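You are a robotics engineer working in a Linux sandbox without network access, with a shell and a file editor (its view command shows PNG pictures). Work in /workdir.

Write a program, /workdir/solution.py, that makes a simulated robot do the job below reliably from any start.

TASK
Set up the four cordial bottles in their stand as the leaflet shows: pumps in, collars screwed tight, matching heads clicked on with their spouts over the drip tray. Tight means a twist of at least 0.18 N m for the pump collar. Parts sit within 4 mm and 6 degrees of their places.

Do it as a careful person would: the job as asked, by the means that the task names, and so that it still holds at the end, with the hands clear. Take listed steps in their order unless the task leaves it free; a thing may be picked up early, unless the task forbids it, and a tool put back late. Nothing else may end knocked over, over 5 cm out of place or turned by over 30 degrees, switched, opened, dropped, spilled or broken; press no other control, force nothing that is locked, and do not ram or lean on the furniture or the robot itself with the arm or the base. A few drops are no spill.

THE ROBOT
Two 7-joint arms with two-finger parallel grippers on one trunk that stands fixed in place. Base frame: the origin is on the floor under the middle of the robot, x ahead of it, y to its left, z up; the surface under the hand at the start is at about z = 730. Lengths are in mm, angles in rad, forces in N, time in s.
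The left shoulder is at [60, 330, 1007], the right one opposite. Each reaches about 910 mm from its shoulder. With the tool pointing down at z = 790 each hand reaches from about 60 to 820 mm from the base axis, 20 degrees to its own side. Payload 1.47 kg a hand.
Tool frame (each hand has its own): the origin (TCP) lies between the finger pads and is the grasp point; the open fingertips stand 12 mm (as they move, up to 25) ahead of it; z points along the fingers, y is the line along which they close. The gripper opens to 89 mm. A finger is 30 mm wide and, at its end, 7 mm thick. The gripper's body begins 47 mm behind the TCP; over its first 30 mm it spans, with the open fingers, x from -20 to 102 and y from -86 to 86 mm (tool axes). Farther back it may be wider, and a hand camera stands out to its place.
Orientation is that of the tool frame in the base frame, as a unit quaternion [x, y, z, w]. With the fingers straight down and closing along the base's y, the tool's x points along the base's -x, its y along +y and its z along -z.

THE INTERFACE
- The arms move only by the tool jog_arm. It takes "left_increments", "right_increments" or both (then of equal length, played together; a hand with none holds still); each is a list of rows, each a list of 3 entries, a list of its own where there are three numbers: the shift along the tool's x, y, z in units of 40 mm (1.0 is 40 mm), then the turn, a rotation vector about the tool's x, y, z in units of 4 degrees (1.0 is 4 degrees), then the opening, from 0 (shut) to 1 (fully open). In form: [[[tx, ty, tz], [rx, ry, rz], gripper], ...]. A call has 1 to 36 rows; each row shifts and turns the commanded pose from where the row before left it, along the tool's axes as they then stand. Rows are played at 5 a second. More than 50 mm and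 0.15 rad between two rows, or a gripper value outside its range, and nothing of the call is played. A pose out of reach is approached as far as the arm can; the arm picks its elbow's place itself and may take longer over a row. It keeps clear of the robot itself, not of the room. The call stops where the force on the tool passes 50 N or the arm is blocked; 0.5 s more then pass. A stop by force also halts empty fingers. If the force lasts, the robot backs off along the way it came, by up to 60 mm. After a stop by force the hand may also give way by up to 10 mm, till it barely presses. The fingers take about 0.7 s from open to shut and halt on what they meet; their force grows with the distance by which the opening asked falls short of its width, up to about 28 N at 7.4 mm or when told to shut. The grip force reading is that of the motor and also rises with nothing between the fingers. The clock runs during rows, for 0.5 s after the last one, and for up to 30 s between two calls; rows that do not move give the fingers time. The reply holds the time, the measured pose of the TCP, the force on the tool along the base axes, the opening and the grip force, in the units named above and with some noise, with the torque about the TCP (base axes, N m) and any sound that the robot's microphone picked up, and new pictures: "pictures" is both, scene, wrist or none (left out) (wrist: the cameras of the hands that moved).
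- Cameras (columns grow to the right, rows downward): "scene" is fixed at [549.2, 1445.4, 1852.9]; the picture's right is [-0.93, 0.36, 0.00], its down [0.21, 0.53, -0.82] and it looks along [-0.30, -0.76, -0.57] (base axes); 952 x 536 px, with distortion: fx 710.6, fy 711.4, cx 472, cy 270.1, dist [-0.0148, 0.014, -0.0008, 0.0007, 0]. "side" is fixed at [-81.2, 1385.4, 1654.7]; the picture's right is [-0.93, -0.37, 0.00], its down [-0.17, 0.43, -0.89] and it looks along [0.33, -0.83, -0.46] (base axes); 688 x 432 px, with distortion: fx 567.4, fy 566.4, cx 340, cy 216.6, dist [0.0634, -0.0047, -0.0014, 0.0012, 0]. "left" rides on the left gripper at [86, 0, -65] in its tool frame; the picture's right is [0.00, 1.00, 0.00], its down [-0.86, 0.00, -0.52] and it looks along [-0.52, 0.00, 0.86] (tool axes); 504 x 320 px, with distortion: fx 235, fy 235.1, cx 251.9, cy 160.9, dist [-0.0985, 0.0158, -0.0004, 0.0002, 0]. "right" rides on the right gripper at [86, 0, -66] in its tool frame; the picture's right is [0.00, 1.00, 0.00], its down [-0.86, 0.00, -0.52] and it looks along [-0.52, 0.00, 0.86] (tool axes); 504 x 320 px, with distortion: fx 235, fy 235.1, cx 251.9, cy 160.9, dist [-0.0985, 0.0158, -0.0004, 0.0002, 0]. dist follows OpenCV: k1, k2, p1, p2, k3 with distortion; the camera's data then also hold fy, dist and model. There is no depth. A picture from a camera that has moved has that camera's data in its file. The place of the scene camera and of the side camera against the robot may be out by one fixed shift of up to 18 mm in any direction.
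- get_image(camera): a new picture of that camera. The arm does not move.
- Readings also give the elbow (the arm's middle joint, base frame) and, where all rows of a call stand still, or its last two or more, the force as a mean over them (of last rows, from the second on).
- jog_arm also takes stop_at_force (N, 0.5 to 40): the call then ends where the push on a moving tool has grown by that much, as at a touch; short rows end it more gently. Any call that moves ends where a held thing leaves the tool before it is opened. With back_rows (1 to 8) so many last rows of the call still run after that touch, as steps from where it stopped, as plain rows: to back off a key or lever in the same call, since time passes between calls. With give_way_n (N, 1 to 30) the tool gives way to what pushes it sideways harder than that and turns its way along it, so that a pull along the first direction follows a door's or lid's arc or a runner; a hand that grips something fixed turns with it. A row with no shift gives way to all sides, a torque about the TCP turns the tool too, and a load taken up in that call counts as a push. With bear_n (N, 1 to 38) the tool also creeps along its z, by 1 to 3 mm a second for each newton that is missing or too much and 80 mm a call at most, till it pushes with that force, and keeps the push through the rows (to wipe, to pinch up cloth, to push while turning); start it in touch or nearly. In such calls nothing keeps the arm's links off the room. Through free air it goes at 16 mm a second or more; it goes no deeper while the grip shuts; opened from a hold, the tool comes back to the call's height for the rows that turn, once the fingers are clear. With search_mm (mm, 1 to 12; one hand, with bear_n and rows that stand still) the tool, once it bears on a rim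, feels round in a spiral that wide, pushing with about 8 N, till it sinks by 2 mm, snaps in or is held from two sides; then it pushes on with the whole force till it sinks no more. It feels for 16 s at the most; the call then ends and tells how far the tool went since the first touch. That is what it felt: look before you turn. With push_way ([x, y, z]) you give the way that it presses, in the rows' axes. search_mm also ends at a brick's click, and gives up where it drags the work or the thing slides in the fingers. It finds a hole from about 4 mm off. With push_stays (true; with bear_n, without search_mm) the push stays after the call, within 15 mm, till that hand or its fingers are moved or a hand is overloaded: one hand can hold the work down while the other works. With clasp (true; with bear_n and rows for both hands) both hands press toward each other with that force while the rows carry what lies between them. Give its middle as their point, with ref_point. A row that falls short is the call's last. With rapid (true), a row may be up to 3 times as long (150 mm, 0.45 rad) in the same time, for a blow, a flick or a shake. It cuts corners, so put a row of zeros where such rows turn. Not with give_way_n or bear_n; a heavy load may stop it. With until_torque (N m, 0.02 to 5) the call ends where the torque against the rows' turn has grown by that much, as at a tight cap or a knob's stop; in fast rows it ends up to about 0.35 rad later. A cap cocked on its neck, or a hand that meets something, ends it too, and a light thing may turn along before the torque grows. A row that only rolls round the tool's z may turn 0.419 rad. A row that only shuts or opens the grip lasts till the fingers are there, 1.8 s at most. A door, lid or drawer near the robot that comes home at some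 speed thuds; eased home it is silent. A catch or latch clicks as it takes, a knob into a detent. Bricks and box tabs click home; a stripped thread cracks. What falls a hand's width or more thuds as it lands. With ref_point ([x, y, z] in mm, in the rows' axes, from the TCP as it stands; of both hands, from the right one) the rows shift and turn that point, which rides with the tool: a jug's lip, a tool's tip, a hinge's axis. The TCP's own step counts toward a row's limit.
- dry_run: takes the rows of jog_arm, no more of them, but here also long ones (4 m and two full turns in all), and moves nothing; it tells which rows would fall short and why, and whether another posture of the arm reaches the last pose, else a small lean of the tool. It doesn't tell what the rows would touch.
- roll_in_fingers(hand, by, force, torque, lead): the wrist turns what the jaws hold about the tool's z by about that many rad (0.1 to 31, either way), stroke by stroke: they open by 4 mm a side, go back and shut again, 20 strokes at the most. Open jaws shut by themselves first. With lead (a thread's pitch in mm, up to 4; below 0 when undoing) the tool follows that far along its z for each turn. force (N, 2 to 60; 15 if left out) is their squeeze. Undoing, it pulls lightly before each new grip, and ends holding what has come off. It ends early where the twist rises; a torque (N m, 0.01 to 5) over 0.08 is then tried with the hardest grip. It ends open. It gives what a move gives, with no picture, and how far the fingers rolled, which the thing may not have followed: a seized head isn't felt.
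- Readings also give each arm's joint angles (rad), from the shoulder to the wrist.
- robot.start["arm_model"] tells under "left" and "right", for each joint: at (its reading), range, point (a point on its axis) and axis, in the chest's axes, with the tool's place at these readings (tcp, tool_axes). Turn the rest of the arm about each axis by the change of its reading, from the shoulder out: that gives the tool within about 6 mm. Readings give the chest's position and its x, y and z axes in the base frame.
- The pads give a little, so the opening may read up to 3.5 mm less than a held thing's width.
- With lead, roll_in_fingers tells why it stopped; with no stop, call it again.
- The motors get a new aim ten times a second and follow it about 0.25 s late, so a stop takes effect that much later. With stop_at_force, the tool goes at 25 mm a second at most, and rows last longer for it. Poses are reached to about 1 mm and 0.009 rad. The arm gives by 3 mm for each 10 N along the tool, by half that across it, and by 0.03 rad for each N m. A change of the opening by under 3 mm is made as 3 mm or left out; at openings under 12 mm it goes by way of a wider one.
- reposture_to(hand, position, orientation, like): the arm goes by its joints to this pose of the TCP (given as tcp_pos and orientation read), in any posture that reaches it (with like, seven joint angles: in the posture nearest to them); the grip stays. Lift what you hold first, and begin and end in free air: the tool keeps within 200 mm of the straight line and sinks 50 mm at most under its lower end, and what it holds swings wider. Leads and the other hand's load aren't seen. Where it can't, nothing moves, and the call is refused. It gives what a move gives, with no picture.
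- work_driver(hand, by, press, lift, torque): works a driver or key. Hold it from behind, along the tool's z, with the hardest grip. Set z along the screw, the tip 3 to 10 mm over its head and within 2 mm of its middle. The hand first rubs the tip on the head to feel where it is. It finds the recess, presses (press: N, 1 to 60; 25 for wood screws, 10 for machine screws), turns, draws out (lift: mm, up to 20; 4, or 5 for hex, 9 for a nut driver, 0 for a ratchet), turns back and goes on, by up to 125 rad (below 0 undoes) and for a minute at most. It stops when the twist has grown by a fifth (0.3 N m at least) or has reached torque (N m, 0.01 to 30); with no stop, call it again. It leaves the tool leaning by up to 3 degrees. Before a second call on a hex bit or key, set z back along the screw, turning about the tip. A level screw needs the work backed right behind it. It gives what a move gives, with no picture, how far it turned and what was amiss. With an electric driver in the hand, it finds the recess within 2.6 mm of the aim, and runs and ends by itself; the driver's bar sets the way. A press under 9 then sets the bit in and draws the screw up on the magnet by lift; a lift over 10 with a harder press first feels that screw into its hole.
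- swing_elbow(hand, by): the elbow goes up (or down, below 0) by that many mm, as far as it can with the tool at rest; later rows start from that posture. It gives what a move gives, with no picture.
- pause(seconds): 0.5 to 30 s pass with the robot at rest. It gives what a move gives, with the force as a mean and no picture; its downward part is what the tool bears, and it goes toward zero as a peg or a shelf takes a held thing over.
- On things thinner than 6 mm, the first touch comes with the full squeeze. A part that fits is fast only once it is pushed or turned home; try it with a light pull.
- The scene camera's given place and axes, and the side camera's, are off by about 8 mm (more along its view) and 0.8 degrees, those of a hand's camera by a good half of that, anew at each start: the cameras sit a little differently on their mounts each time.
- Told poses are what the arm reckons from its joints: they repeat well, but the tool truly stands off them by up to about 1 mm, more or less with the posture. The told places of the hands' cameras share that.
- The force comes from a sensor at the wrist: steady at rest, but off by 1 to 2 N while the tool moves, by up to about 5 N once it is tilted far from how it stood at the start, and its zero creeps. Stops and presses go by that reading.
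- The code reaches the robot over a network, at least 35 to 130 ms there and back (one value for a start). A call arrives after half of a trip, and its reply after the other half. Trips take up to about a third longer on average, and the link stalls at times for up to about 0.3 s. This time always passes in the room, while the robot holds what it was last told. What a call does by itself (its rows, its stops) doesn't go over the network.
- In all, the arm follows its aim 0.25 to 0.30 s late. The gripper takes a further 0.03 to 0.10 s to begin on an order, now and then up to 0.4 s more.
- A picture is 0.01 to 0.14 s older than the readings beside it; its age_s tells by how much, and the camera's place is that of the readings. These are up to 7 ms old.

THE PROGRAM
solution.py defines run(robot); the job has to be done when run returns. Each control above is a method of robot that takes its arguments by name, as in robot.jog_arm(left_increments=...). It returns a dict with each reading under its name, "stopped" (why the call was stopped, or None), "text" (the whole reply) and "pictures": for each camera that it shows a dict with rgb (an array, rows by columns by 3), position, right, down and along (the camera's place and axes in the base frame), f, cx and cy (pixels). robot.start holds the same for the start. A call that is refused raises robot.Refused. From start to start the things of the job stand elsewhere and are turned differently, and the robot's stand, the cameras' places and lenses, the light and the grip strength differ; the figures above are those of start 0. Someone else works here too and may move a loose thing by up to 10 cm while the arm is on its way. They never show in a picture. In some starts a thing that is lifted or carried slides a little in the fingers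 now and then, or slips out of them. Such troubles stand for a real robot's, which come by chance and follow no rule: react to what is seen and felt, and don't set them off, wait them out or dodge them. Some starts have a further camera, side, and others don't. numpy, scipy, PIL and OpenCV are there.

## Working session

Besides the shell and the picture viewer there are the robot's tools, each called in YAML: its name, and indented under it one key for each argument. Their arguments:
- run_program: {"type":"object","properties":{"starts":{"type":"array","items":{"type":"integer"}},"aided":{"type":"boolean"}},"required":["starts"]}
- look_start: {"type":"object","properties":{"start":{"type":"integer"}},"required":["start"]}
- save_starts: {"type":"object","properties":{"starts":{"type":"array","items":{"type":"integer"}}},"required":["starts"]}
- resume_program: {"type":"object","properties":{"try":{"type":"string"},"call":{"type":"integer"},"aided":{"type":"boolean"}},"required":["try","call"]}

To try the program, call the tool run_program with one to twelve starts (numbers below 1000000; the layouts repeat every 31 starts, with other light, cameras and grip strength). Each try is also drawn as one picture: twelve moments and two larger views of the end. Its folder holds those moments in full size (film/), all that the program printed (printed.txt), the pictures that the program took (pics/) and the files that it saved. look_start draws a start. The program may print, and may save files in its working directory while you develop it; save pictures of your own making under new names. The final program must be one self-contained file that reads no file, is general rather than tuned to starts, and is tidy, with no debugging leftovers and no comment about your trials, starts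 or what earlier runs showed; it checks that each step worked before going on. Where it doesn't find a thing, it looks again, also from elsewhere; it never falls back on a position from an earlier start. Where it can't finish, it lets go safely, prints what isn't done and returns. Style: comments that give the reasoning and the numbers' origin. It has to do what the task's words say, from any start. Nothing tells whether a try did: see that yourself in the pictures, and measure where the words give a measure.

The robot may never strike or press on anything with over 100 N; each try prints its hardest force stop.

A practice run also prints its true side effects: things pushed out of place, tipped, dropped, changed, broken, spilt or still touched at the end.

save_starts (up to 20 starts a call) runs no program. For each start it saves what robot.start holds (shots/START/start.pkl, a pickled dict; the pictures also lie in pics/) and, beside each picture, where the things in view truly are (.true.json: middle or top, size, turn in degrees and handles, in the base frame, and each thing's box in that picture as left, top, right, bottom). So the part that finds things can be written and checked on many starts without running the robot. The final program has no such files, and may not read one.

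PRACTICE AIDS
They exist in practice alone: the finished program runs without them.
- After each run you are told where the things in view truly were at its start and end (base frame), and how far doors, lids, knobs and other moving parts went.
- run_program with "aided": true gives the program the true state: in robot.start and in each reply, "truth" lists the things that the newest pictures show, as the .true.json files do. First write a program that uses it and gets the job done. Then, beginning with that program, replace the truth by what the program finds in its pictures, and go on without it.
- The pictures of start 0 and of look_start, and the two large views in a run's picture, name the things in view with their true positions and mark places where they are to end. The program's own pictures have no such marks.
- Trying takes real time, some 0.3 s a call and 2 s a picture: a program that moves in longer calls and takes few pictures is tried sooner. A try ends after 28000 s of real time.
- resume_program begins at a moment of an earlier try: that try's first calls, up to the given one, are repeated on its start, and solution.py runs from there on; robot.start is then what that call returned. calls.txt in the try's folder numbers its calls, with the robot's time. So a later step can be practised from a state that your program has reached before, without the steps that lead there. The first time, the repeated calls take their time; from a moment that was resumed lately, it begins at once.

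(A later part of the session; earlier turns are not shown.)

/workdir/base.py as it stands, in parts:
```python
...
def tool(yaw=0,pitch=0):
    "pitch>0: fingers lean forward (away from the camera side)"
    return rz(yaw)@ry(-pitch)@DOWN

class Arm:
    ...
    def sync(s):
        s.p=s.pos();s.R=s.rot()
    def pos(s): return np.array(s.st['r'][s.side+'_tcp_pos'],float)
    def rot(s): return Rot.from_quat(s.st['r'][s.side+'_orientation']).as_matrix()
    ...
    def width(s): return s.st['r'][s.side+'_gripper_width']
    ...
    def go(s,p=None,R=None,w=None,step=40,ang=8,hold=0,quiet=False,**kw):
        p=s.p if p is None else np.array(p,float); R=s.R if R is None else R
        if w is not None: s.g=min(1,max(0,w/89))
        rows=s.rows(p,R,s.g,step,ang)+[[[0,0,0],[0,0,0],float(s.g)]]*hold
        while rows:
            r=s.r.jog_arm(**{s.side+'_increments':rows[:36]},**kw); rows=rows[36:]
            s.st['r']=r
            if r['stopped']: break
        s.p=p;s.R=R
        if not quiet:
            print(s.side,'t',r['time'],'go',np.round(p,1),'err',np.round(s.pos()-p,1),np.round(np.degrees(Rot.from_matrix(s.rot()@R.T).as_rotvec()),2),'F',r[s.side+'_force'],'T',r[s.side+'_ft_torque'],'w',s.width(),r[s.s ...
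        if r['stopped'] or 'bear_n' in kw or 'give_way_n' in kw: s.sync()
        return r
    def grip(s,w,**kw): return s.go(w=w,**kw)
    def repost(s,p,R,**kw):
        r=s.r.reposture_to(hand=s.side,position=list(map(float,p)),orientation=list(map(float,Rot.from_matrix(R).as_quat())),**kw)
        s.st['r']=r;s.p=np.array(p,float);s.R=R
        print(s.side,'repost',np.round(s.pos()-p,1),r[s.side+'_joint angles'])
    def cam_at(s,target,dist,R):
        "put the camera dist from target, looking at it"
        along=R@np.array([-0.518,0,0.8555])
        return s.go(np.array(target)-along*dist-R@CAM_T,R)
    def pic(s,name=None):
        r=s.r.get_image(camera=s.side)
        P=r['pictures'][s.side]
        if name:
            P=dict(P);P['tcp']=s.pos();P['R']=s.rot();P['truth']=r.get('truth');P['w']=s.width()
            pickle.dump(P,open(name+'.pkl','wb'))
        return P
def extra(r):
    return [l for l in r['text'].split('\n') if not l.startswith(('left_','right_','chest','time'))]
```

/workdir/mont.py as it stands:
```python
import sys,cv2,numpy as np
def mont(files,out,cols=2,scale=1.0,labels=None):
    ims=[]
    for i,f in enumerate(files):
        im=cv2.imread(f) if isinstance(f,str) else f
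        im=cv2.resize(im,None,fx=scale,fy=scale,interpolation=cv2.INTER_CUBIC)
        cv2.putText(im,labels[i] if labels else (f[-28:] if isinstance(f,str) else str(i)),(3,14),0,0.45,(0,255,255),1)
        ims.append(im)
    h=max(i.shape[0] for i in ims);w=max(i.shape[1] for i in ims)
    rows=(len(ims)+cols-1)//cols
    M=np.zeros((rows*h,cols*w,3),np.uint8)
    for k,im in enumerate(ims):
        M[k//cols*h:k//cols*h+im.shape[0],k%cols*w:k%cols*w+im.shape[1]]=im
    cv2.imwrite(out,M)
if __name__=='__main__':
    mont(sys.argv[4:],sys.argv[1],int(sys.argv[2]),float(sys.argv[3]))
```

```bash
cd /workdir; ls -R runs/003_start0 | head -70; cat runs/003_start0/calls.txt | cut -c1-200; sed -n 1,40p runs/003_start0/printed.txt | cut -c1-600; cat > pm.py <<'E'
import sys,pickle,cv2
from mont import mont
fs=sys.argv[4:]
ims=[cv2.rotate(pickle.load(open(f,'rb'))['rgb'][:,:,::-1].copy(),cv2.ROTATE_180) for f in fs]
mont(ims,sys.argv[1],int(sys.argv[2]),float(sys.argv[3]),[f.split('/')[-1] for f in fs])
E
python3 pm.py v/a.png 2 2 runs/003_start0/{leaf0,leaf1,stand0,stand1}.pkl; python3 pm.py v/b.png 2 2 runs/003_start0/{bot0,rack0,rack1,head0}.pkl
```

```text
runs/003_start0:
bot0.pkl
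calls.txt
col0.pkl
film
film.png
head0.pkl
leaf0.pkl
leaf1.pkl
pics
printed.txt
rack0.pkl
rack1.pkl
solution.py
stand0.pkl
stand1.pkl

runs/003_start0/film:
00_0s.png
01_0s.png
02_6s.png
03_6s.png
04_13s.png
05_13s.png
06_19s.png
07_19s.png
08_24s.png
09_24s.png
10_24s.png
11_24s.png

runs/003_start0/pics:
000_left.json
000_left.png
000_right.json
000_right.png
000_scene.json
000_scene.png
000_side.json
000_side.png
002_left.json
002_left.png
004_left.json
004_left.png
008_left.json
008_left.png
010_left.json
010_left.png
014_left.json
014_left.png
016_right.json
016_right.png
019_right.json
019_right.png
022_right.json
022_right.png
024_right.json
024_right.png
025_scene.json
025_scene.png
1 1.4 s jog_arm
2 1.5 s get_image
3 3.6 s jog_arm
4 3.7 s get_image
5 6.1 s jog_arm
6 8.8 s jog_arm
7 8.8 s get_image
8 10.4 s jog_arm
9 10.4 s get_image
10 13.2 s jog_arm
11 15.4 s jog_arm
12 15.5 s get_image
13 17.7 s jog_arm
14 17.7 s get_image
15 19.3 s jog_arm
16 19.4 s get_image
17 21.0 s jog_arm
18 22.4 s jog_arm
19 22.4 s get_image
20 23.6 s jog_arm
21 23.6 s get_image
22 23.7 s get_image
dict_keys(['stopped', 'text', 'time', 'left_tcp_pos', 'left_orientation', 'left_force', 'left_ft_torque', 'left_gripper_width', 'left_gripper_force', 'left_joint angles', 'left_elbow', 'right_tcp_pos', 'right_orientation', 'right_force', 'right_ft_torque', 'right_gripper_width', 'right_gripper_force', 'right_joint angles', 'right_elbow', 'chest position', 'chest axes', 'truth', 'pictures', 'arm_model'])
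[{'name': 'bottle stand', 'centre': [488.0, -45.0, 758.0], 'size': [290.0, 135.0, 56.0], 'yaw': -13.0, 'tilt': 0, 'foot_top_z': [730.0, 786.0]}, {'name': 'cordial bottle', 'centre': [527.0, 360.0, 807.0], 'size': [52.0, 52.0, 142.0], 'yaw': -141.0, 'tilt': 0, 'foot_top_z': [736.0, 878.0]}, {'name': 'pump', 'centre': [583.0, -250.0, 825.0], 'size': [26.0, 26.0, 162.0], 'yaw': -92.0, 'tilt': 0, 'foot_top_z': [744.0, 906.0]}, {'name': 'cordial bottle', 'centre': [432.0, 285.0, 807.0], 'size': [52.0, 52.0, 142.0], 'yaw': -170.0, 'tilt': 0, 'foot_top_z': [736.0, 878.0]}, {'name': 'pump', 'centre': 
left t 1.4 go [ 430. -150. 1050.] err [0.2 0.2 0.5] [ 0.07 -0.04  0.25] F [-0.2, 0.3, 0.2] T [-0.04, -0.03, -0.01] w 88.7 0.1 stop None ["left joints allow a turn about the tool's z of: [1.047, -5.236]"]
time: 1.4
left_tcp_pos: [430.2, -149.8, 1050.5]
left_orientation: [-0.002, 0.985, 0.001, 0.174]
left_force: [-0.2, 0.3, 0.2]
left_ft_torque: [-0.04, -0.03, -0.01]
left_gripper_width: 88.7
left_gripper_force: 0.1
left_joint angles: [0.873, 0.291, 0.175, 1.508, -0.379, 1.19, -1.988]
left_elbow: [139.0, 221.8, 1273.1]
right_tcp_pos: [395.4, -366.8, 1057.6]
right_orientation: [0.001, 1.0, 0.0, 0.0]
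right_force: [0.2, 0.1, 0.0]
right_ft_torque: [0.0, 0.04, -0.01]
right_gripper_width: 88.7
right_gripper_force: 0.0
right_joint angles: [-0.99, -0.648, 0.644, 2.22, 0.374, 1.473, 2.653]
right_elbow: [8.0, -193.1, 1266.0]
left joints allow a turn about the tool's z of: [1.047, -5.236]
chest position: [0.1, 0.3, 1006.9]
chest axes: [[1.0, 0.0, 0.0], [0.0, 1.0, -0.0002], [0.0, 0.0002, 1.0]]
dict_keys(['stopped', 'text', 'time', 'left_tcp_pos', 'left_orientation', 'left_force', 'left_ft_torque', 'left_gripper_width', 'left_gripper_force', 'left_joint angles', 'left_elbow', 'right_tcp_pos', 'right_orientation', 'right_force', 'right_ft_torque', 'right_gripper_width', 'right_gripper_force', 'right_joint angles', 'right_elbow', "left joints allow a turn about the tool's z of", 'chest position', 'chest axes', 'truth', 'pictures'])
left t 3.6 go [ 560. -150. 1020.] err [0.  0.  0.6] [ 0.09 -0.04  0.13] F [-0.2, 0.4, -0.1] T [-0.05, -0.04, -0.01] w 88.7 0.1 stop None ["left joints allow a turn about the tool's z of: [0.873, -5.585]"]
left t 6.1 go [ 450.  -30. 1050.] err [-0.2 -0.5 -0.6] [ 0.23 -0.11  0.  ] F [-0.1, 0.2, 0.1] T [-0.02, -0.02, 0.0] w 88.7 0.0 stop None ["left joints allow a turn about the tool's z of: [0.698, -5.411]"]
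left t 8.8 go [480.5 -77.3 901.3] err [ 0.8 -0.  -1.1] [-0.21  0.27  0.09] F [-0.2, 0.0, -0.1] T [0.01, -0.03, 0.01] w 88.7 0.0 stop None ["left joints allow a turn about the tool's z of: [2.618, -4.538]"]
left t 10.4 go [496.8  -6.7 869.6] err [ 0.6  0.2 -0.9] [ 0.03 -0.09  0.21] F [0.1, 0.1, 0.3] T [-0.01, 0.02, -0.02] w 88.7 0.1 stop None ["left joints allow a turn about the tool's z of: [2.443, -4.887]"]
left t 13.2 go [ 450.  200. 1050.] err [ 0.1  0.7 -1.3] [ 0.   -0.23 -0.23] F [-0.3, 0.3, -0.1] T [-0.05, -0.04, -0.01] w 88.7 0.1 stop None ["left joints allow a turn about the tool's z of: [0.175, -6.283]"]
left t 15.4 go [516.3 177.  940.8] err [ 0.5 -0.2 -0. ] [ 0.11 -0.11 -0.11] F [-0.1, 0.3, 0.0] T [-0.04, 0.0, 0.0] w 88.7 0.1 stop None ["left joints allow a turn about the tool's z of: [0.175, -5.76]"]
right t 17.7 go [ 572.8 -340.   968.5] err [-0.4  0.3 -0.6] [0.11 0.   0.  ] F [0.1, -0.1, -0.2] T [-0.01, 0.02, -0.01] w 88.7 0.0 stop None ["right joints allow a turn about the tool's z of: [0.524, -6.109]"]
right t 19.3 go [ 505.  -340.   926.4] err [-1.1 -0.7  0.9] [ 0.07 -0.06 -0.22] F [0.4, -0.3, 0.0] T [0.06, 0.1, -0.01] w 88.7 0.1 stop None ["right joints allow a turn about the tool's z of: [0.873, -6.283]"]
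right t 21.0 go [ 450. -360.  950.] err [-0.9 -0.3  0.2] [-0.11  0.34 -0.11] F [0.4, -0.3, 0.0] T [0.06, 0.07, -0.02] w 88.7 0.0 stop None ["right joints allow a turn about the tool's z of: [0.873, -6.109]"]
right t 22.4 go [ 442.5 -353.   804.3] err [-0.8  0.   0.2] [0.   0.46 0.  ] F [0.5, -0.5, 0.0] T [0.06, 0.09, 0.0] w 88.7 0.0 stop None ["right joints allow a turn about the tool's z of: [0.698, -6.109]"]
right t 23.6 go [ 475.5 -445.   804.3] err [-0.5  0.2 -0.3] [0.   0.34 0.  ] F [0.4, 0.0, 0.1] T [-0.01, 0.04, -0.01] w 88.7 0.1 stop None ["right joints allow a turn about the tool's z of: [0.873, -5.76]"]
taken
```

View /workdir/v/a.png

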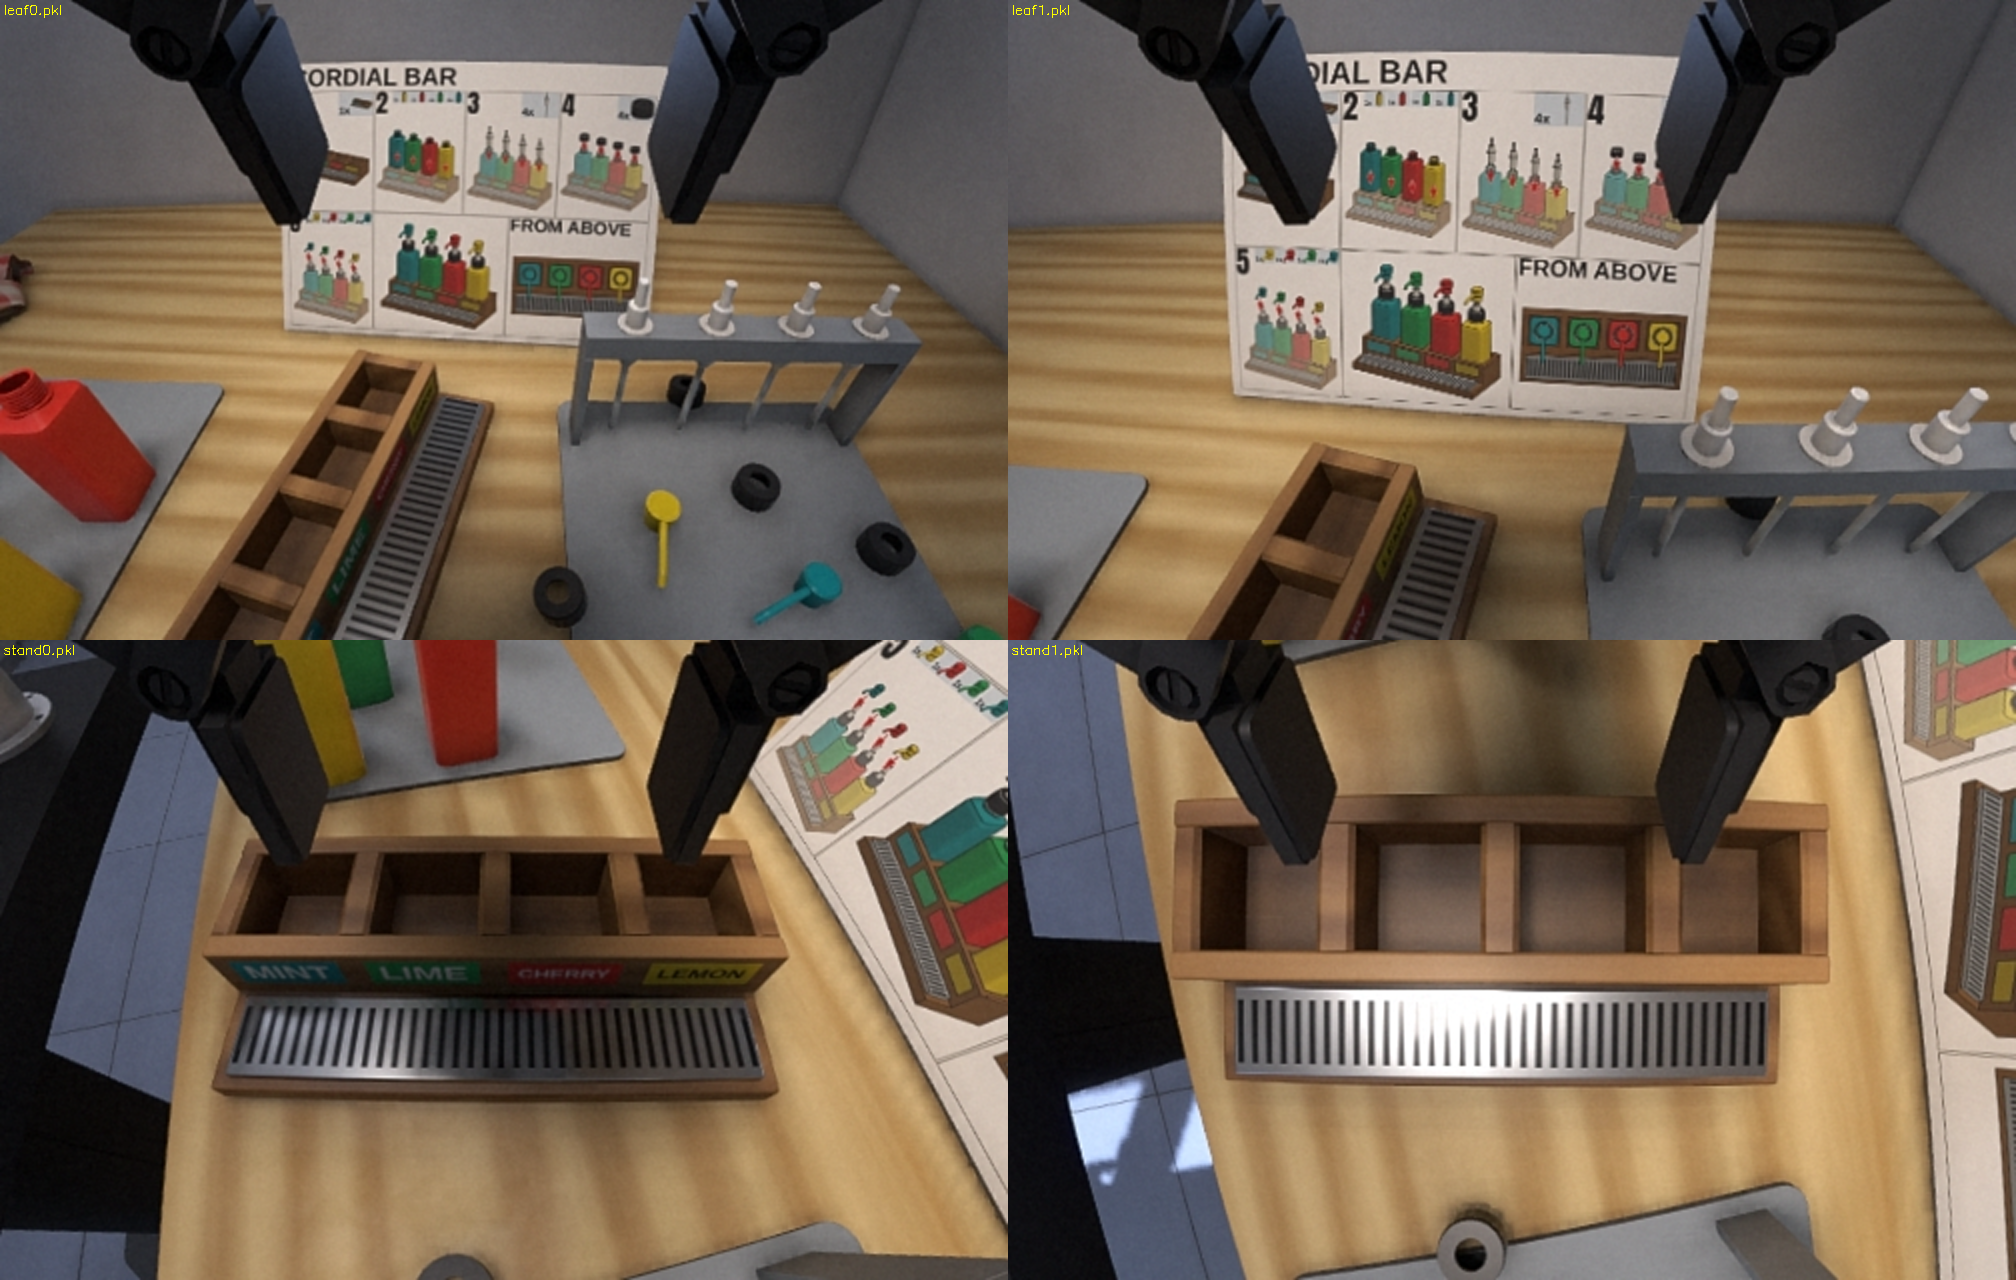

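View /workdir/v/b.png

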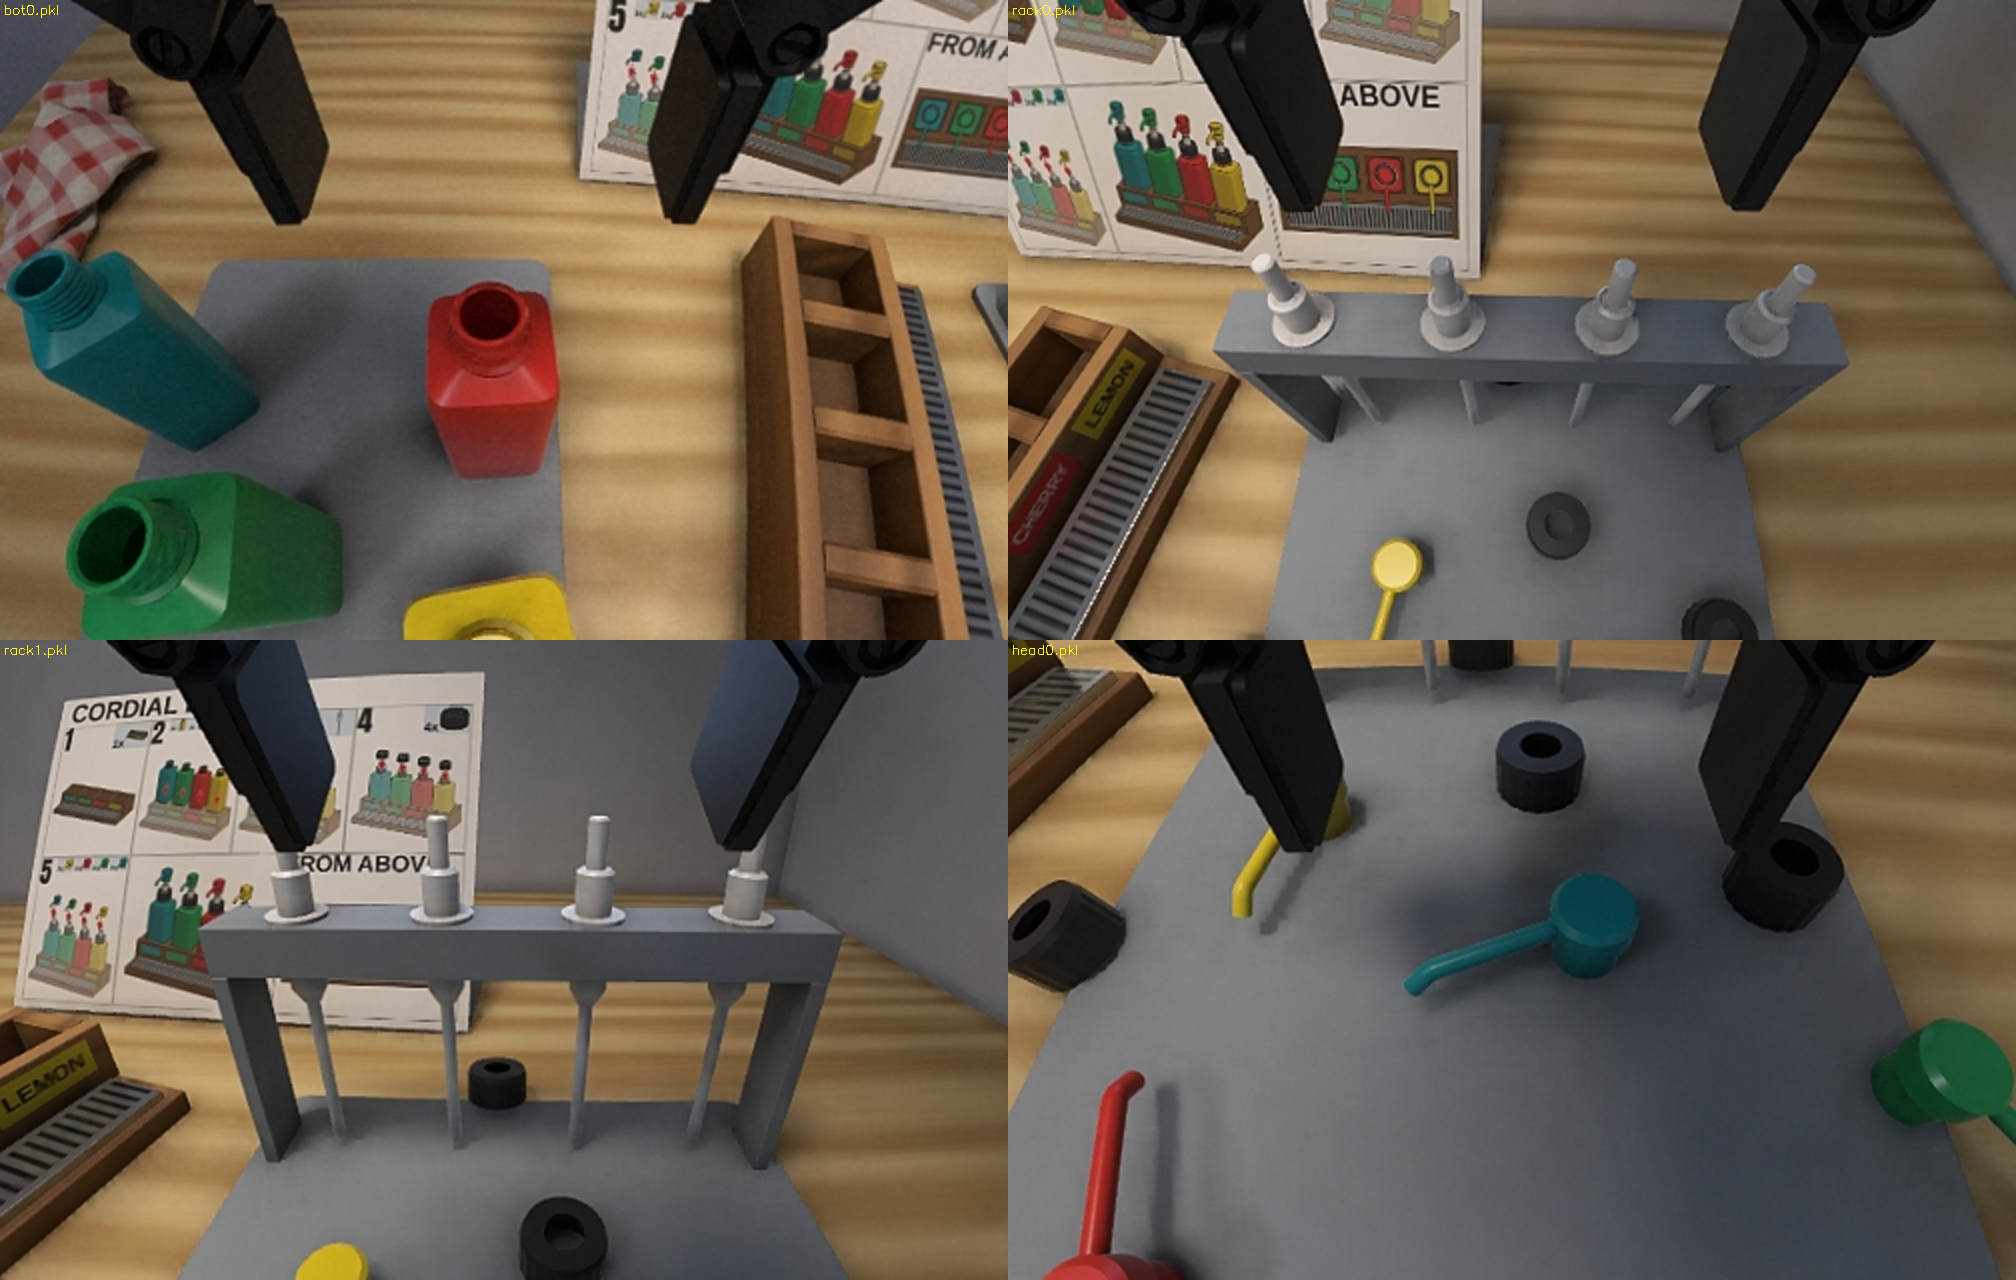

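```bash
cd /workdir
cat base.py > solution.py; cat >> solution.py <<'E'
def run(robot):
    st={'r':robot.start}
    T=robot.start['truth']
    L=Arm(robot,'left',st);R=Arm(robot,'right',st)
    get=lambda n:[np.array(t['centre']) for t in T if t['name']==n]
    S=get('bottle stand')[0]
    k=0
    t0=time.time()
    for yaw,pitch,d in [(0,0,300),(40,0,260),(90,0,260),(0,-31,250),(0,25,260),(0,0,200),(0,-31,190),(0,40,200),(60,20,250)]:
        L.cam_at(S+[20,0,25],d,tool(yaw,pitch));L.pic(f'L{k:02d}');k+=1
    L.go([450,300,1050],tool(0,0))
    B=get('cordial bottle')[3]
    for yaw,pitch,d in [(0,0,250),(0,0,140),(0,-31,150),(90,0,140),(90,40,220),(140,10,200)]:
        L.cam_at(B+[0,0,71],d,tool(yaw,pitch));L.pic(f'L{k:02d}');k+=1
    L.go([400,300,1050],tool(30,0))
    P=np.mean(get('pump'),0)
    k=0
    for yaw,pitch,d in [(0,0,260),(0,0,160),(0,-31,170),(45,0,170),(90,0,180),(0,30,170),(0,55,170),(30,30,250)]:
        R.cam_at(P+[0,0,60],d,tool(yaw,pitch));R.pic(f'R{k:02d}');k+=1
    R.go([400,-220,950],tool(0,0))
    H=get('pump head')[0]
    for yaw,pitch,d in [(0,0,140),(0,30,140),(90,30,140),(90,0,140),(90,-31,150)]:
        R.cam_at(H,d,tool(yaw,pitch));R.pic(f'R{k:02d}');k+=1
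    R.go([400,-220,900],tool(0,0))
    C=get('pump collar')[1]
    for yaw,pitch,d in [(0,0,140),(0,25,150),(45,10,140)]:
        R.cam_at(C,d,tool(yaw,pitch));R.pic(f'R{k:02d}');k+=1
    R.go([330,-420,950],tool(0,-10))
    for w in (89,70,52,36,20,0,89):
        R.grip(w,hold=2);R.pic(f'W{w:02d}')
    # the right gripper seen by the left camera
    R.go([400,-180,1000],tool(0,0))
    L.repost([400,120,1080],tool(-90,55))
    for yaw,w in ((0,89),(90,89),(90,40),(90,0),(135,40),(180,40),(270,40)):
        R.go(None,tool(yaw,0),w=w,hold=3)
        P=L.pic(f'G{yaw}_{w}')
        P=pickle.load(open(f'G{yaw}_{w}.pkl','rb'));P['other']=(R.pos(),R.rot(),R.width());pickle.dump(P,open(f'G{yaw}_{w}.pkl','wb'))
    print(time.time()-t0)
    r=robot.dry_run(right_increments=[[[0,-10,0],[0,0,0],1]]);print(r)
    r=robot.dry_run(right_increments=[[[0,0,0],[0,0,30],1],[[0,0,0],[0,0,-70],1]]);print(r)
    r=robot.dry_run(right_increments=[[[0,0,1],[0,0,0],1]]);print(r)
E
```

```text
(no output)
```

run_program:
  starts: [19]
  aided: true

```text
start 19: the program ran to its end; ended at 113 s after 100 calls; force stops 0; side effects: none; picture: runs/004_start19/film.png
truly, at the start (base frame, mm): bottle stand middle [469.0, 78.0, 758.0], turned -89.0 degrees; cordial bottle middle [403.0, 504.0, 807.0], turned 85.0 degrees; pump middle [600.0, -137.0, 825.0], turned -90.0 degrees; cordial bottle middle [396.0, 406.0, 807.0], turned -14.0 degrees; pump middle [600.0, -199.0, 825.0], turned -90.0 degrees; cordial bottle middle [359.0, 317.0, 807.0], turned 1.0 degrees; pump middle [600.0, -261.0, 825.0], turned -90.0 degrees; cordial bottle middle [505.0, 397.0, 807.0], turned 88.0 degrees; pump middle [600.0, -323.0, 825.0], turned -90.0 degrees; pump collar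 middle [536.0, -142.0, 745.0], turned -23.0 degrees; pump head middle [366.0, -219.0, 748.0], turned 83.0 degrees; pump collar middle [460.0, -141.0, 745.0], turned 132.0 degrees; pump head middle [329.0, -341.0, 742.0], turned 178.0 degrees; pump collar middle [517.0, -261.0, 745.0], turned 109.0 degrees; pump head middle [380.0, -121.0, 748.0], turned 123.0 degrees; pump collar middle [549.0, -322.0, 745.0], turned 178.0 degrees
truly, at the end (base frame, mm): bottle stand middle [469.0, 78.0, 758.0], turned -89.0 degrees; cordial bottle middle [403.0, 504.0, 807.0], turned 85.0 degrees; pump middle [643.0, -139.0, 825.0], turned -96.0 degrees; cordial bottle middle [396.0, 406.0, 807.0], turned -14.0 degrees; pump middle [639.0, -200.0, 825.0], turned -95.0 degrees; cordial bottle middle [359.0, 317.0, 807.0], turned 1.0 degrees; pump middle [635.0, -262.0, 825.0], turned -91.0 degrees; cordial bottle middle [505.0, 397.0, 807.0], turned 88.0 degrees; pump middle [630.0, -324.0, 825.0], turned -94.0 degrees; pump collar middle [584.0, -138.0, 745.0], turned -27.0 degrees; pump head middle [389.0, -182.0, 741.0], turned 164.0 degrees; pump collar middle [513.0, -132.0, 745.0], turned 126.0 degrees; pump head middle [329.0, -341.0, 742.0], turned 178.0 degrees; pump collar middle [552.0, -257.0, 745.0], turned 104.0 degrees; pump head middle [416.0, -107.0, 748.0], turned 120.0 degrees; pump collar middle [581.0, -319.0, 745.0], turned 173.0 degrees
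lar', 'centre': [581.0, -319.0, 745.0], 'size': [36.0, 36.0, 19.0], 'yaw': 173.0, 'tilt': 0, 'foot_top_z': [736.0, 755.0]}], 'pictures': {}}
{'stopped': None, 'text': 'every row is in reach', 'every row is in reach': '', 'truth': [{'name': 'bottle stand', 'centre': [469.0, 78.0, 758.0], 'size': [290.0, 135.0, 56.0], 'yaw': -89.0, 'tilt': 0, 'foot_top_z': [730.0, 786.0]}, {'name': 'cordial bottle', 'centre': [403.0, 504.0, 807.0], 'size': [52.0, 52.0, 142.0], 'yaw': 85.0, 'tilt': 0, 'foot_top_z': [736.0, 878.0]}, {'name': 'pump', 'centre': [643.0, -139.0, 825.0], 'size': [26.0, 26.0, 162.0], 'yaw': -96.0, 'tilt': 0, 'foot_top_z': [744.0, 906.0]}, {'name': 'cordial bottle', 'centre': [396.0, 406.0, 807.0], 'size': [52.0, 52.0, 142.0], 'yaw': -14.0, 'tilt': 0, 'foot_top_z': [736.0, 878.0]}, {'name': 'pump', 'centre': [639.0, -200.0, 825.0], 'size': [26.0, 26.0, 162.0], 'yaw': -95.0, 'tilt': 0, 'foot_top_z': [744.0, 906.0]}, {'name': 'cordial bottle', 'centre': [359.0, 317.0, 807.0], 'size': [52.0, 52.0, 142.0], 'yaw': 1.0, 'tilt': 0, 'foot_top_z': [736.0, 878.0]}, {'name': 'pump', 'centre': [635.0, -262.0, 825.0], 'size': [26.0, 26.0, 162.0], 'yaw': -91.0, 'tilt': 0, 'foot_top_z': [744.0, 906.0]}, {'name': 'cordial bottle', 'centre': [505.0, 397.0, 807.0], 'size': [52.0, 52.0, 142.0], 'yaw': 88.0, 'tilt': 0, 'foot_top_z': [736.0, 878.0]}, {'name': 'pump', 'centre': [630.0, -324.0, 825.0], 'size': [26.0, 26.0, 162.0], 'yaw': -94.0, 'tilt': 0, 'foot_top_z': [744.0, 906.0]}, {'name': 'pump collar', 'centre': [584.0, -138.0, 745.0], 'size': [36.0, 36.0, 19.0], 'yaw': -27.0, 'tilt': 0, 'foot_top_z': [736.0, 755.0]}, {'name': 'pump head', 'centre': [389.0, -182.0, 741.0], 'size': [26.0, 71.0, 25.0], 'yaw': 164.0, 'tilt': 90, 'foot_top_z': [726.0, 757.0]}, {'name': 'pump collar',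 'centre': [513.0, -132.0, 745.0], 'size': [36.0, 36.0, 19.0], 'yaw': 126.0, 'tilt': 0, 'foot_top_z': [736.0, 755.0]}, {'name': 'pump head', 'centre': [329.0, -341.0, 742.0], 'size': [26.0, 71.0, 25.0], 'yaw': 178.0, 'tilt': 0, 'foot_top_z': [730.0, 755.0]}, {'name': 'pump collar', 'centre': [552.0, -257.0, 745.0], 'size': [36.0, 36.0, 19.0], 'yaw': 104.0, 'tilt': 0, 'foot_top_z': [736.0, 755.0]}, {'name': 'pump head', 'centre': [416.0, -107.0, 748.0], 'size': [26.0, 71.0, 25.0], 'yaw': 120.0, 'tilt': 0, 'foot_top_z': [736.0, 761.0]}, {'name': 'pump collar', 'centre': [581.0, -319.0, 745.0], 'size': [36.0, 36.0, 19.0], 'yaw': 173.0, 'tilt': 0, 'foot_top_z': [736.0, 755.0]}], 'pictures': {}}
```

```bash
cd /workdir; ls runs; cut -c1-150 runs/*start19/printed.txt | head -70
```

```text
003_start0
004_start19
left t 1.2 go [419.6  78.  974.2] err [-0.1  0.  -0.1] [0.   0.   0.11] F [0.3, 0.3, -0.3] T [-0.04, 0.03, 0.0] w 88.8 0.1 stop None ["left joints all
left t 3.1 go [451.7  46.7 939.9] err [ 0.5 -0.8  0.4] [0.11 0.04 0.13] F [-0.1, 0.0, -0.3] T [0.0, -0.01, 0.0] w 88.8 0.0 stop None ["left joints all
left t 5.3 go [489.   29.3 939.9] err [ 0.1 -0.   0.5] [ 0.    0.16 -0.16] F [0.2, 0.1, 0.1] T [-0.02, 0.03, 0.0] w 88.8 0.1 stop None ["left joints a
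left t 8.5 go [528.1  78.  932.6] err [0.3 0.3 0.3] [-0.03 -0.26 -0.11] F [-0.3, 0.1, 0.1] T [-0.01, -0.05, 0.01] w 88.8 0.0 stop None ["left joints a
left t 10.7 go [378.6  78.  904.7] err [0.5 0.3 0.6] [ 0.05 -0.29 -0.22] F [0.2, -0.2, 0.4] T [0.03, 0.05, 0.01] w 88.8 0.0 stop None ["left joints al
left t 12.4 go [471.4  78.  888.6] err [ 0.5 -0.5  0. ] [0.   0.23 0.11] F [-0.4, 0.6, -0.1] T [-0.08, -0.08, 0.01] w 88.8 0.1 stop None ["left joints
left t 14.0 go [528.3  78.  872.6] err [-0.4 -1.   1. ] [ 0.02 -0.26 -0.36] F [-0.6, -0.6, 0.6] T [0.05, -0.09, -0.03] w 88.8 0.1 stop None ["left joi
left t 16.6 go [407.6  78.  852.6] err [0.1 0.5 0.1] [-0.28  0.01 -0.23] F [0.0, 0.3, 0.0] T [-0.04, 0.0, -0.03] w 88.8 0.1 stop None ["left joints al
left t 19.0 go [443.2  -1.3 907.5] err [-0.1 -0.6  0.2] [ 0.05 -0.07  0.1 ] F [-0.2, -0.7, 0.2] T [0.1, 0.0, 0.0] w 88.8 0.0 stop None ["left joints a
left t 21.6 go [ 450.  300. 1050.] err [0.2 0.2 0.5] [-0.11 -0.11 -0.11] F [0.4, -0.2, -0.2] T [0.04, 0.05, 0.0] w 88.8 0.2 stop None ["left joints al
left t 22.9 go [ 461.5  397.  1026.4] err [ 0.4 -0.1  0.6] [ 0.   -0.11 -0.11] F [0.2, 0.1, -0.1] T [-0.02, 0.02, 0.0] w 88.8 0.0 stop None ["left joi
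left t 24.4 go [518.5 397.  932.3] err [-0.1  0.4  0.5] [0.   0.11 0.11] F [0.3, 0.4, 0.4] T [-0.06, 0.03, 0.0] w 88.8 0.1 stop None ["left joints all
left t 25.9 go [544.5 397.  927.6] err [0.4 0.3 0.9] [ 0.22 -0.15 -0.06] F [-0.3, -0.1, 0.0] T [0.01, -0.04, -0.02] w 88.8 0.1 stop None ["left joints
left t 29.3 go [505.  410.5 932.3] err [-0.4  0.   0.5] [-0.16  0.    0.  ] F [0.1, 0.0, 0.0] T [-0.01, 0.01, 0.0] w 88.8 0.2 stop None ["left joints 
left t 31.9 go [505.  296.7 954. ] err [ 0.1 -0.1  0.1] [-0.05 -0.1   0.05] F [0.2, -0.2, 0.2] T [0.0, 0.02, 0.02] w 88.8 0.0 stop None ["left joints 
left t 35.1 go [532.3 374.1 978.9] err [-0.4 -1.5  0.4] [0.47 0.21 0.05] F [0.7, 0.1, -0.4] T [-0.01, 0.1, 0.01] w 88.8 0.1 stop None ["left joints al
left t 38.7 go [ 400.  300. 1050.] err [-0.4 -1.1  0.3] [ 0.2  -0.3   0.27] F [0.2, 0.2, -0.5] T [-0.04, 0.02, 0.0] w 88.8 0.1 stop None ["left joints
right t 40.3 go [ 551.3 -230.  1041.9] err [-0.3 -0.2 -0.1] [0.   0.23 0.11] F [-0.2, -0.2, 0.1] T [0.02, -0.02, 0.01] w 88.8 0.1 stop None ["right jo
right t 41.9 go [ 603.1 -230.   956.4] err [-0.3 -0.2 -0.6] [0.   0.23 0.11] F [-0.5, -0.1, 0.1] T [0.01, -0.08, 0.0] w 88.8 0.1 stop None ["right joi
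right t 43.8 go [ 639.4 -230.   954.6] err [-7.5  0.   0.2] [ 0.11 -6.29 -0.03] F [1.7, 0.2, 0.6] T [-0.04, 0.19, 0.02] w 88.8 0.2 stop None ['right h
right t 46.0 go [ 598.5 -231.5  964.9] err [-9.  -0.8 -3.9] [ 0.1  -6.54 -0.25] F [-0.1, -0.3, 0.2] T [0.05, 0.0, 0.02] w 88.8 0.1 stop None ["right j
right t 48.0 go [ 600.  -237.2  973.5] err [-9.6  0.  -3.7] [-0.08 -6.4   0.  ] F [-0.8, -0.6, 0.6] T [0.09, -0.09, 0.01] w 88.8 0.0 stop None ["right
right t 51.2 go [ 558.2 -230.   953.2] err [-7.2 -0.5 -8.2] [ 0.28 -6.36 -0.16] F [-2.1, -0.4, 0.1] T [0.05, -0.24, 0.05] w 88.8 0.0 stop None ["right
right t 52.8 go [ 533.3 -230.   929.2] err [ -4.9  -0.9 -12.5] [ 0.1  -6.34  0.05] F [-3.4, -0.9, 1.1] T [0.07, -0.1, 0.12] w 88.8 0.1 stop None ["rig
right t 54.7 go [ 503.1 -285.9  991.7] err [-11.5  -0.5 -15.5] [-0.15 -6.12  0.29] F [-1.9, -1.0, 0.1] T [0.11, -0.22, 0.01] w 88.8 0.0 stop None ["ri
right t 56.7 go [ 400. -220.  950.] err [ -6.3  -0.4 -26.6] [-0.23 -6.65 -0.11] F [-0.8, -0.3, 0.0] T [0.04, -0.1, 0.01] w 88.8 0.1 stop None ["right 
right t 58.1 go [ 379.5 -219.   802.3] err [ 11.   -0.8 -28.8] [-0.23 -6.42  0.  ] F [-0.2, 0.0, 0.3] T [0.01, -0.03, 0.01] w 88.8 0.0 stop None ["rig
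right t 59.7 go [ 350.5 -219.   801.7] err [ 30.8  -0.5 -28.7] [-0.36 14.13  0.02] F [-1.4, 0.0, 0.1] T [0.0, -0.2, 0.01] w 88.8 0.0 stop None ["right
right t 61.5 go [ 366.  -234.5  801.7] err [ 16.8  13.7 -28.3] [-10.1   11.55 -81.05] F [-1.3, -0.4, 0.5] T [0.06, -0.17, 0.01] w 88.8 0.1 stop None [
right t 63.1 go [ 366.  -205.5  802.3] err [ 44.5 -11.4 -35.9] [-10.26  11.86 -80.87] F [0.9, 0.4, 0.6] T [-0.04, 0.1, 0.01] w 88.8 0.1 stop None ["ri
right t 64.7 go [ 366.  -179.5  797.6] err [ 68.7 -33.2 -41. ] [-10.54  11.41 -80.59] F [2.2, 1.8, 4.4] T [-0.22, 0.2, 0.04] w 88.8 0.2 stop None ["ri
right t 67.1 go [ 400. -220.  900.] err [ 29.1 -15.6 -83.3] [ -6.52  28.69 -42.56] F [1.8, 0.5, 0.2] T [-0.06, 0.23, 0.05] w 88.8 0.1 stop None ['righ
right t 68.0 go [ 473.5 -141.   799.3] err [-44.4 -94.6  17.3] [ -6.52  28.69 -42.56] F [1.9, 0.4, 0.6] T [-0.06, 0.2, 0.05] w 88.8 0.0 stop None ['ri
right t 69.0 go [ 441.  -141.   805.4] err [-14.3 -93.5  13.3] [  1.88  49.69 -43.76] F [1.9, 0.5, 0.1] T [-0.06, 0.25, 0.04] w 88.8 0.0 stop None ['r
right t 71.1 go [ 462.7 -138.3  800.8] err [-2.900e+01 -1.058e+02 -1.000e-01] [  1.87  49.58 -43.68] F [2.3, 0.3, 0.7] T [-0.07, 0.2, 0.14] w 88.8 0.2
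right t 73.8 go [ 330. -420.  950.] err [-23.1  -1.1 118.6] [  2.01  49.38 -43.73] F [3.4, 0.5, 1.1] T [-0.11, 0.15, 0.26] w 88.8 0.1 stop None ["righ
right t 75.1 go [ 330. -420.  950.] err [-22.9  -0.9 118.1] [  2.02  49.49 -43.6 ] F [3.4, 0.8, 0.8] T [-0.11, 0.19, 0.29] w 88.8 0.1 stop None ["righ
right t 76.9 go [ 330. -420.  950.] err [-22.9  -0.9 118.2] [  2.02  49.49 -43.6 ] F [3.4, 0.9, 1.0] T [-0.14, 0.16, 0.31] w 70.0 0.1 stop None ["righ
right t 78.5 go [ 330. -420.  950.] err [-22.9  -0.9 118.2] [  2.02  49.49 -43.6 ] F [3.3, 0.7, 1.0] T [-0.12, 0.16, 0.28] w 52.1 0.1 stop None ["righ
right t 80.1 go [ 330. -420.  950.] err [-22.9  -0.9 118.2] [  2.02  49.49 -43.6 ] F [3.5, 0.5, 0.8] T [-0.09, 0.19, 0.27] w 36.1 0.1 stop None ["righ
right t 81.7 go [ 330. -420.  950.] err [-22.9  -0.9 118.1] [  2.02  49.49 -43.6 ] F [3.3, 0.7, 1.0] T [-0.12, 0.16, 0.29] w 19.9 0.0 stop None ["righ
right t 83.3 go [ 330. -420.  950.] err [-22.9  -0.9 118.1] [  2.02  49.49 -43.6 ] F [3.3, 0.6, 1.0] T [-0.12, 0.16, 0.27] w 0.0 22.0 stop None ["righ
right t 85.6 go [ 330. -420.  950.] err [-22.9  -0.9 118.2] [  2.02  49.49 -43.6 ] F [3.3, 0.6, 1.0] T [-0.12, 0.17, 0.28] w 88.8 0.0 stop None ["righ
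right t 88.0 go [ 400. -180. 1000.] err [  80.9 -141.4    1.8] [  2.06  51.5  -43.48] F [3.7, 0.7, 1.1] T [-0.12, 0.23, 0.26] w 88.8 0.1 stop None ["r
left repost [0.1 0.2 0. ] [-0.134, -0.45, 0.166, 2.389, 1.066, 1.37, 1.253]
right t 95.7 go [ 400. -180. 1000.] err [  80.9 -141.5    1.7] [  2.31  51.36 -43.71] F [3.4, 0.6, 0.8] T [-0.09, 0.25, 0.23] w 88.8 0.1 stop None ["r
right t 99.5 go [ 400. -180. 1000.] err [  80.8 -141.5    1.9] [  2.06  51.2  -43.56] F [3.1, 0.7, 0.8] T [-0.11, 0.22, 0.23] w 88.8 0.1 stop None ["r
right t 101.6 go [ 400. -180. 1000.] err [  80.8 -141.5    1.9] [  2.06  51.2  -43.56] F [3.2, 0.8, 0.6] T [-0.1, 0.24, 0.24] w 40.0 0.0 stop None ["r
right t 103.6 go [ 400. -180. 1000.] err [  80.8 -141.5    1.9] [  2.06  51.2  -43.56] F [3.3, 0.7, 0.8] T [-0.11, 0.23, 0.24] w 0.0 22.3 stop None ["
right t 106.2 go [ 400. -180. 1000.] err [  81.  -141.2    1.5] [  2.25  51.14 -43.73] F [3.2, 0.6, 0.9] T [-0.1, 0.23, 0.22] w 40.0 0.1 stop None ["r
right t 108.8 go [ 400. -180. 1000.] err [  80.8 -141.7    1.9] [  2.19  51.27 -43.62] F [3.4, 1.0, 0.4] T [-0.11, 0.29, 0.28] w 40.0 0.1 stop None ["
right t 112.6 go [ 400. -180. 1000.] err [  80.8 -141.5    1.8] [  2.32  51.29 -43.81] F [3.5, 0.4, 0.8] T [-0.08, 0.26, 0.23] w 40.0 0.1 stop None ["
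90.9520754814148
{'stopped': None, 'text': 'every row is in reach', 'every row is in reach': '', 'truth': [{'name': 'bottle stand', 'centre': [469.0, 78.0, 758.0], 'si
{'stopped': None, 'text': 'right hand would fall short: row 2 (row 2: joint 1, 7 at its end (1 is at the shoulder); short by 1.0 mm and 0.681 rad; ano
{'stopped': None, 'text': 'every row is in reach', 'every row is in reach': '', 'truth': [{'name': 'bottle stand', 'centre': [469.0, 78.0, 758.0], 'si
```

```bash
cd /workdir; grep -o "\['right hand.*" runs/004_start19/printed.txt | cut -c1-700; grep -o "'text': 'right hand would.*'truth'" runs/004_start19/printed.txt | cut -c1-900
python3 - <<'E'
s=open('base.py').read()
s=s.replace("""        if r['stopped'] or 'bear_n' in kw or 'give_way_n' in kw: s.sync()""","""        if r['stopped'] or 'bear_n' in kw or 'give_way_n' in kw or 'short' in r['text']: s.sync()""")
s=s.replace("""('left_','right_','chest','time')""","""('left_','right_','chest','time','left joints','right joints')""")
open('base.py','w').write(s)
E
cat base.py > solution.py; cat >> solution.py <<'E'
def run(robot):
    st={'r':robot.start}
    T=robot.start['truth']
    L=Arm(robot,'left',st);R=Arm(robot,'right',st)
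    get=lambda n:[np.array(t['centre']) for t in T if t['name']==n]
    L.go([400,300,1050],tool(30,0))
    P=np.mean(get('pump'),0)
    k=0
    for yaw,pitch,d in [(0,0,260),(0,0,160),(0,-20,170),(45,0,170),(90,0,180),(0,30,170),(0,55,170),(30,30,250)]:
        R.cam_at(P+[0,0,60],d,tool(yaw,pitch));R.pic(f'R{k:02d}');k+=1
    R.repost([400,-220,1000],tool(0,0),like=[0,-0.3,0,1.8,0,1.4,2.5])
    H=get('pump head')[0]
    for yaw,pitch,d in [(0,0,150),(0,20,150),(90,30,150),(90,0,150),(90,-31,160)]:
        R.cam_at(H,d,tool(yaw,pitch));R.pic(f'R{k:02d}');k+=1
    R.go([400,-220,900],tool(0,0))
    C=get('pump collar')[1]
    for yaw,pitch,d in [(0,0,140),(0,25,150),(45,10,140)]:
        R.cam_at(C,d,tool(yaw,pitch));R.pic(f'R{k:02d}');k+=1
    R.go([330,-420,950],tool(0,-10))
    for w in (89,70,52,36,20,0,89):
        R.grip(w,hold=2);R.pic(f'W{w:02d}')
    R.go([400,-180,1000],tool(0,0))
    print('small steps')
    for d in ([.3,0,0],[.3,0,0],[.3,0,0],[-.3,0,0],[-.3,0,0],[-.3,0,0],[0,.3,0],[0,.3,0],[0,-.3,0],[0,-.3,0],[0,0,0],[0,0,0],[0,0,-1],[0,0,-1],[0,0,1],[0,0,1],[0,0,-20],[0,0,0],[0,0,-20],[0,0,40]):
        R.go(R.p+d)
    L.repost([400,120,1080],tool(-90,55))
    for yaw,w in ((0,89),(90,89),(90,40),(90,0),(135,40),(180,40),(270,40)):
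        R.go(None,tool(yaw,0),w=w,hold=3)
        P=L.pic(f'G{yaw}_{w}')
        P=pickle.load(open(f'G{yaw}_{w}.pkl','rb'));P['other']=(R.pos(),R.rot(),R.width());pickle.dump(P,open(f'G{yaw}_{w}.pkl','wb'))
E
```

```text
['right hand out of reach, approached as far as the arm can: row 4 (row 4: joint 7 at its end (1 is at the shoulder); short by 8.0 mm and 0.105 rad)', "right joints allow a turn about the tool's z of: [0.0, -6.283]"]
['right hand out of reach, approached as far as the arm can: row 8 (row 8: joint 2, 7 at its end (1 is at the shoulder); short by 10.0 mm and 0.14 rad)', "right joints allow a turn about the tool's z of: [0.0, -6.109]"]
['right hand out of reach, approached as far as the arm can: row 1 (row 1: joint 2, 7 at its end (1 is at the shoulder); short by 37.0 mm and 0.0 rad)', "right joints allow a turn about the tool's z of: [0.0, -6.109]"]
['right hand out of reach, approached as far as the arm can: row 1 (row 1: joint 2, 7 at its end (1 is at the shoulder); short by 5.0 mm and 0.052 rad)', "right joints allow a turn about the tool's z of: [0.0, -6.283]"]
'text': 'right hand would fall short: row 2 (row 2: joint 1, 7 at its end (1 is at the shoulder); short by 1.0 mm and 0.681 rad; another posture of the arm reaches the last pose)', 'right hand would fall short': 'row 2 (row 2: joint 1, 7 at its end (1 is at the shoulder); short by 1.0 mm and 0.681 rad; another posture of the arm reaches the last pose)', 'truth'
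```

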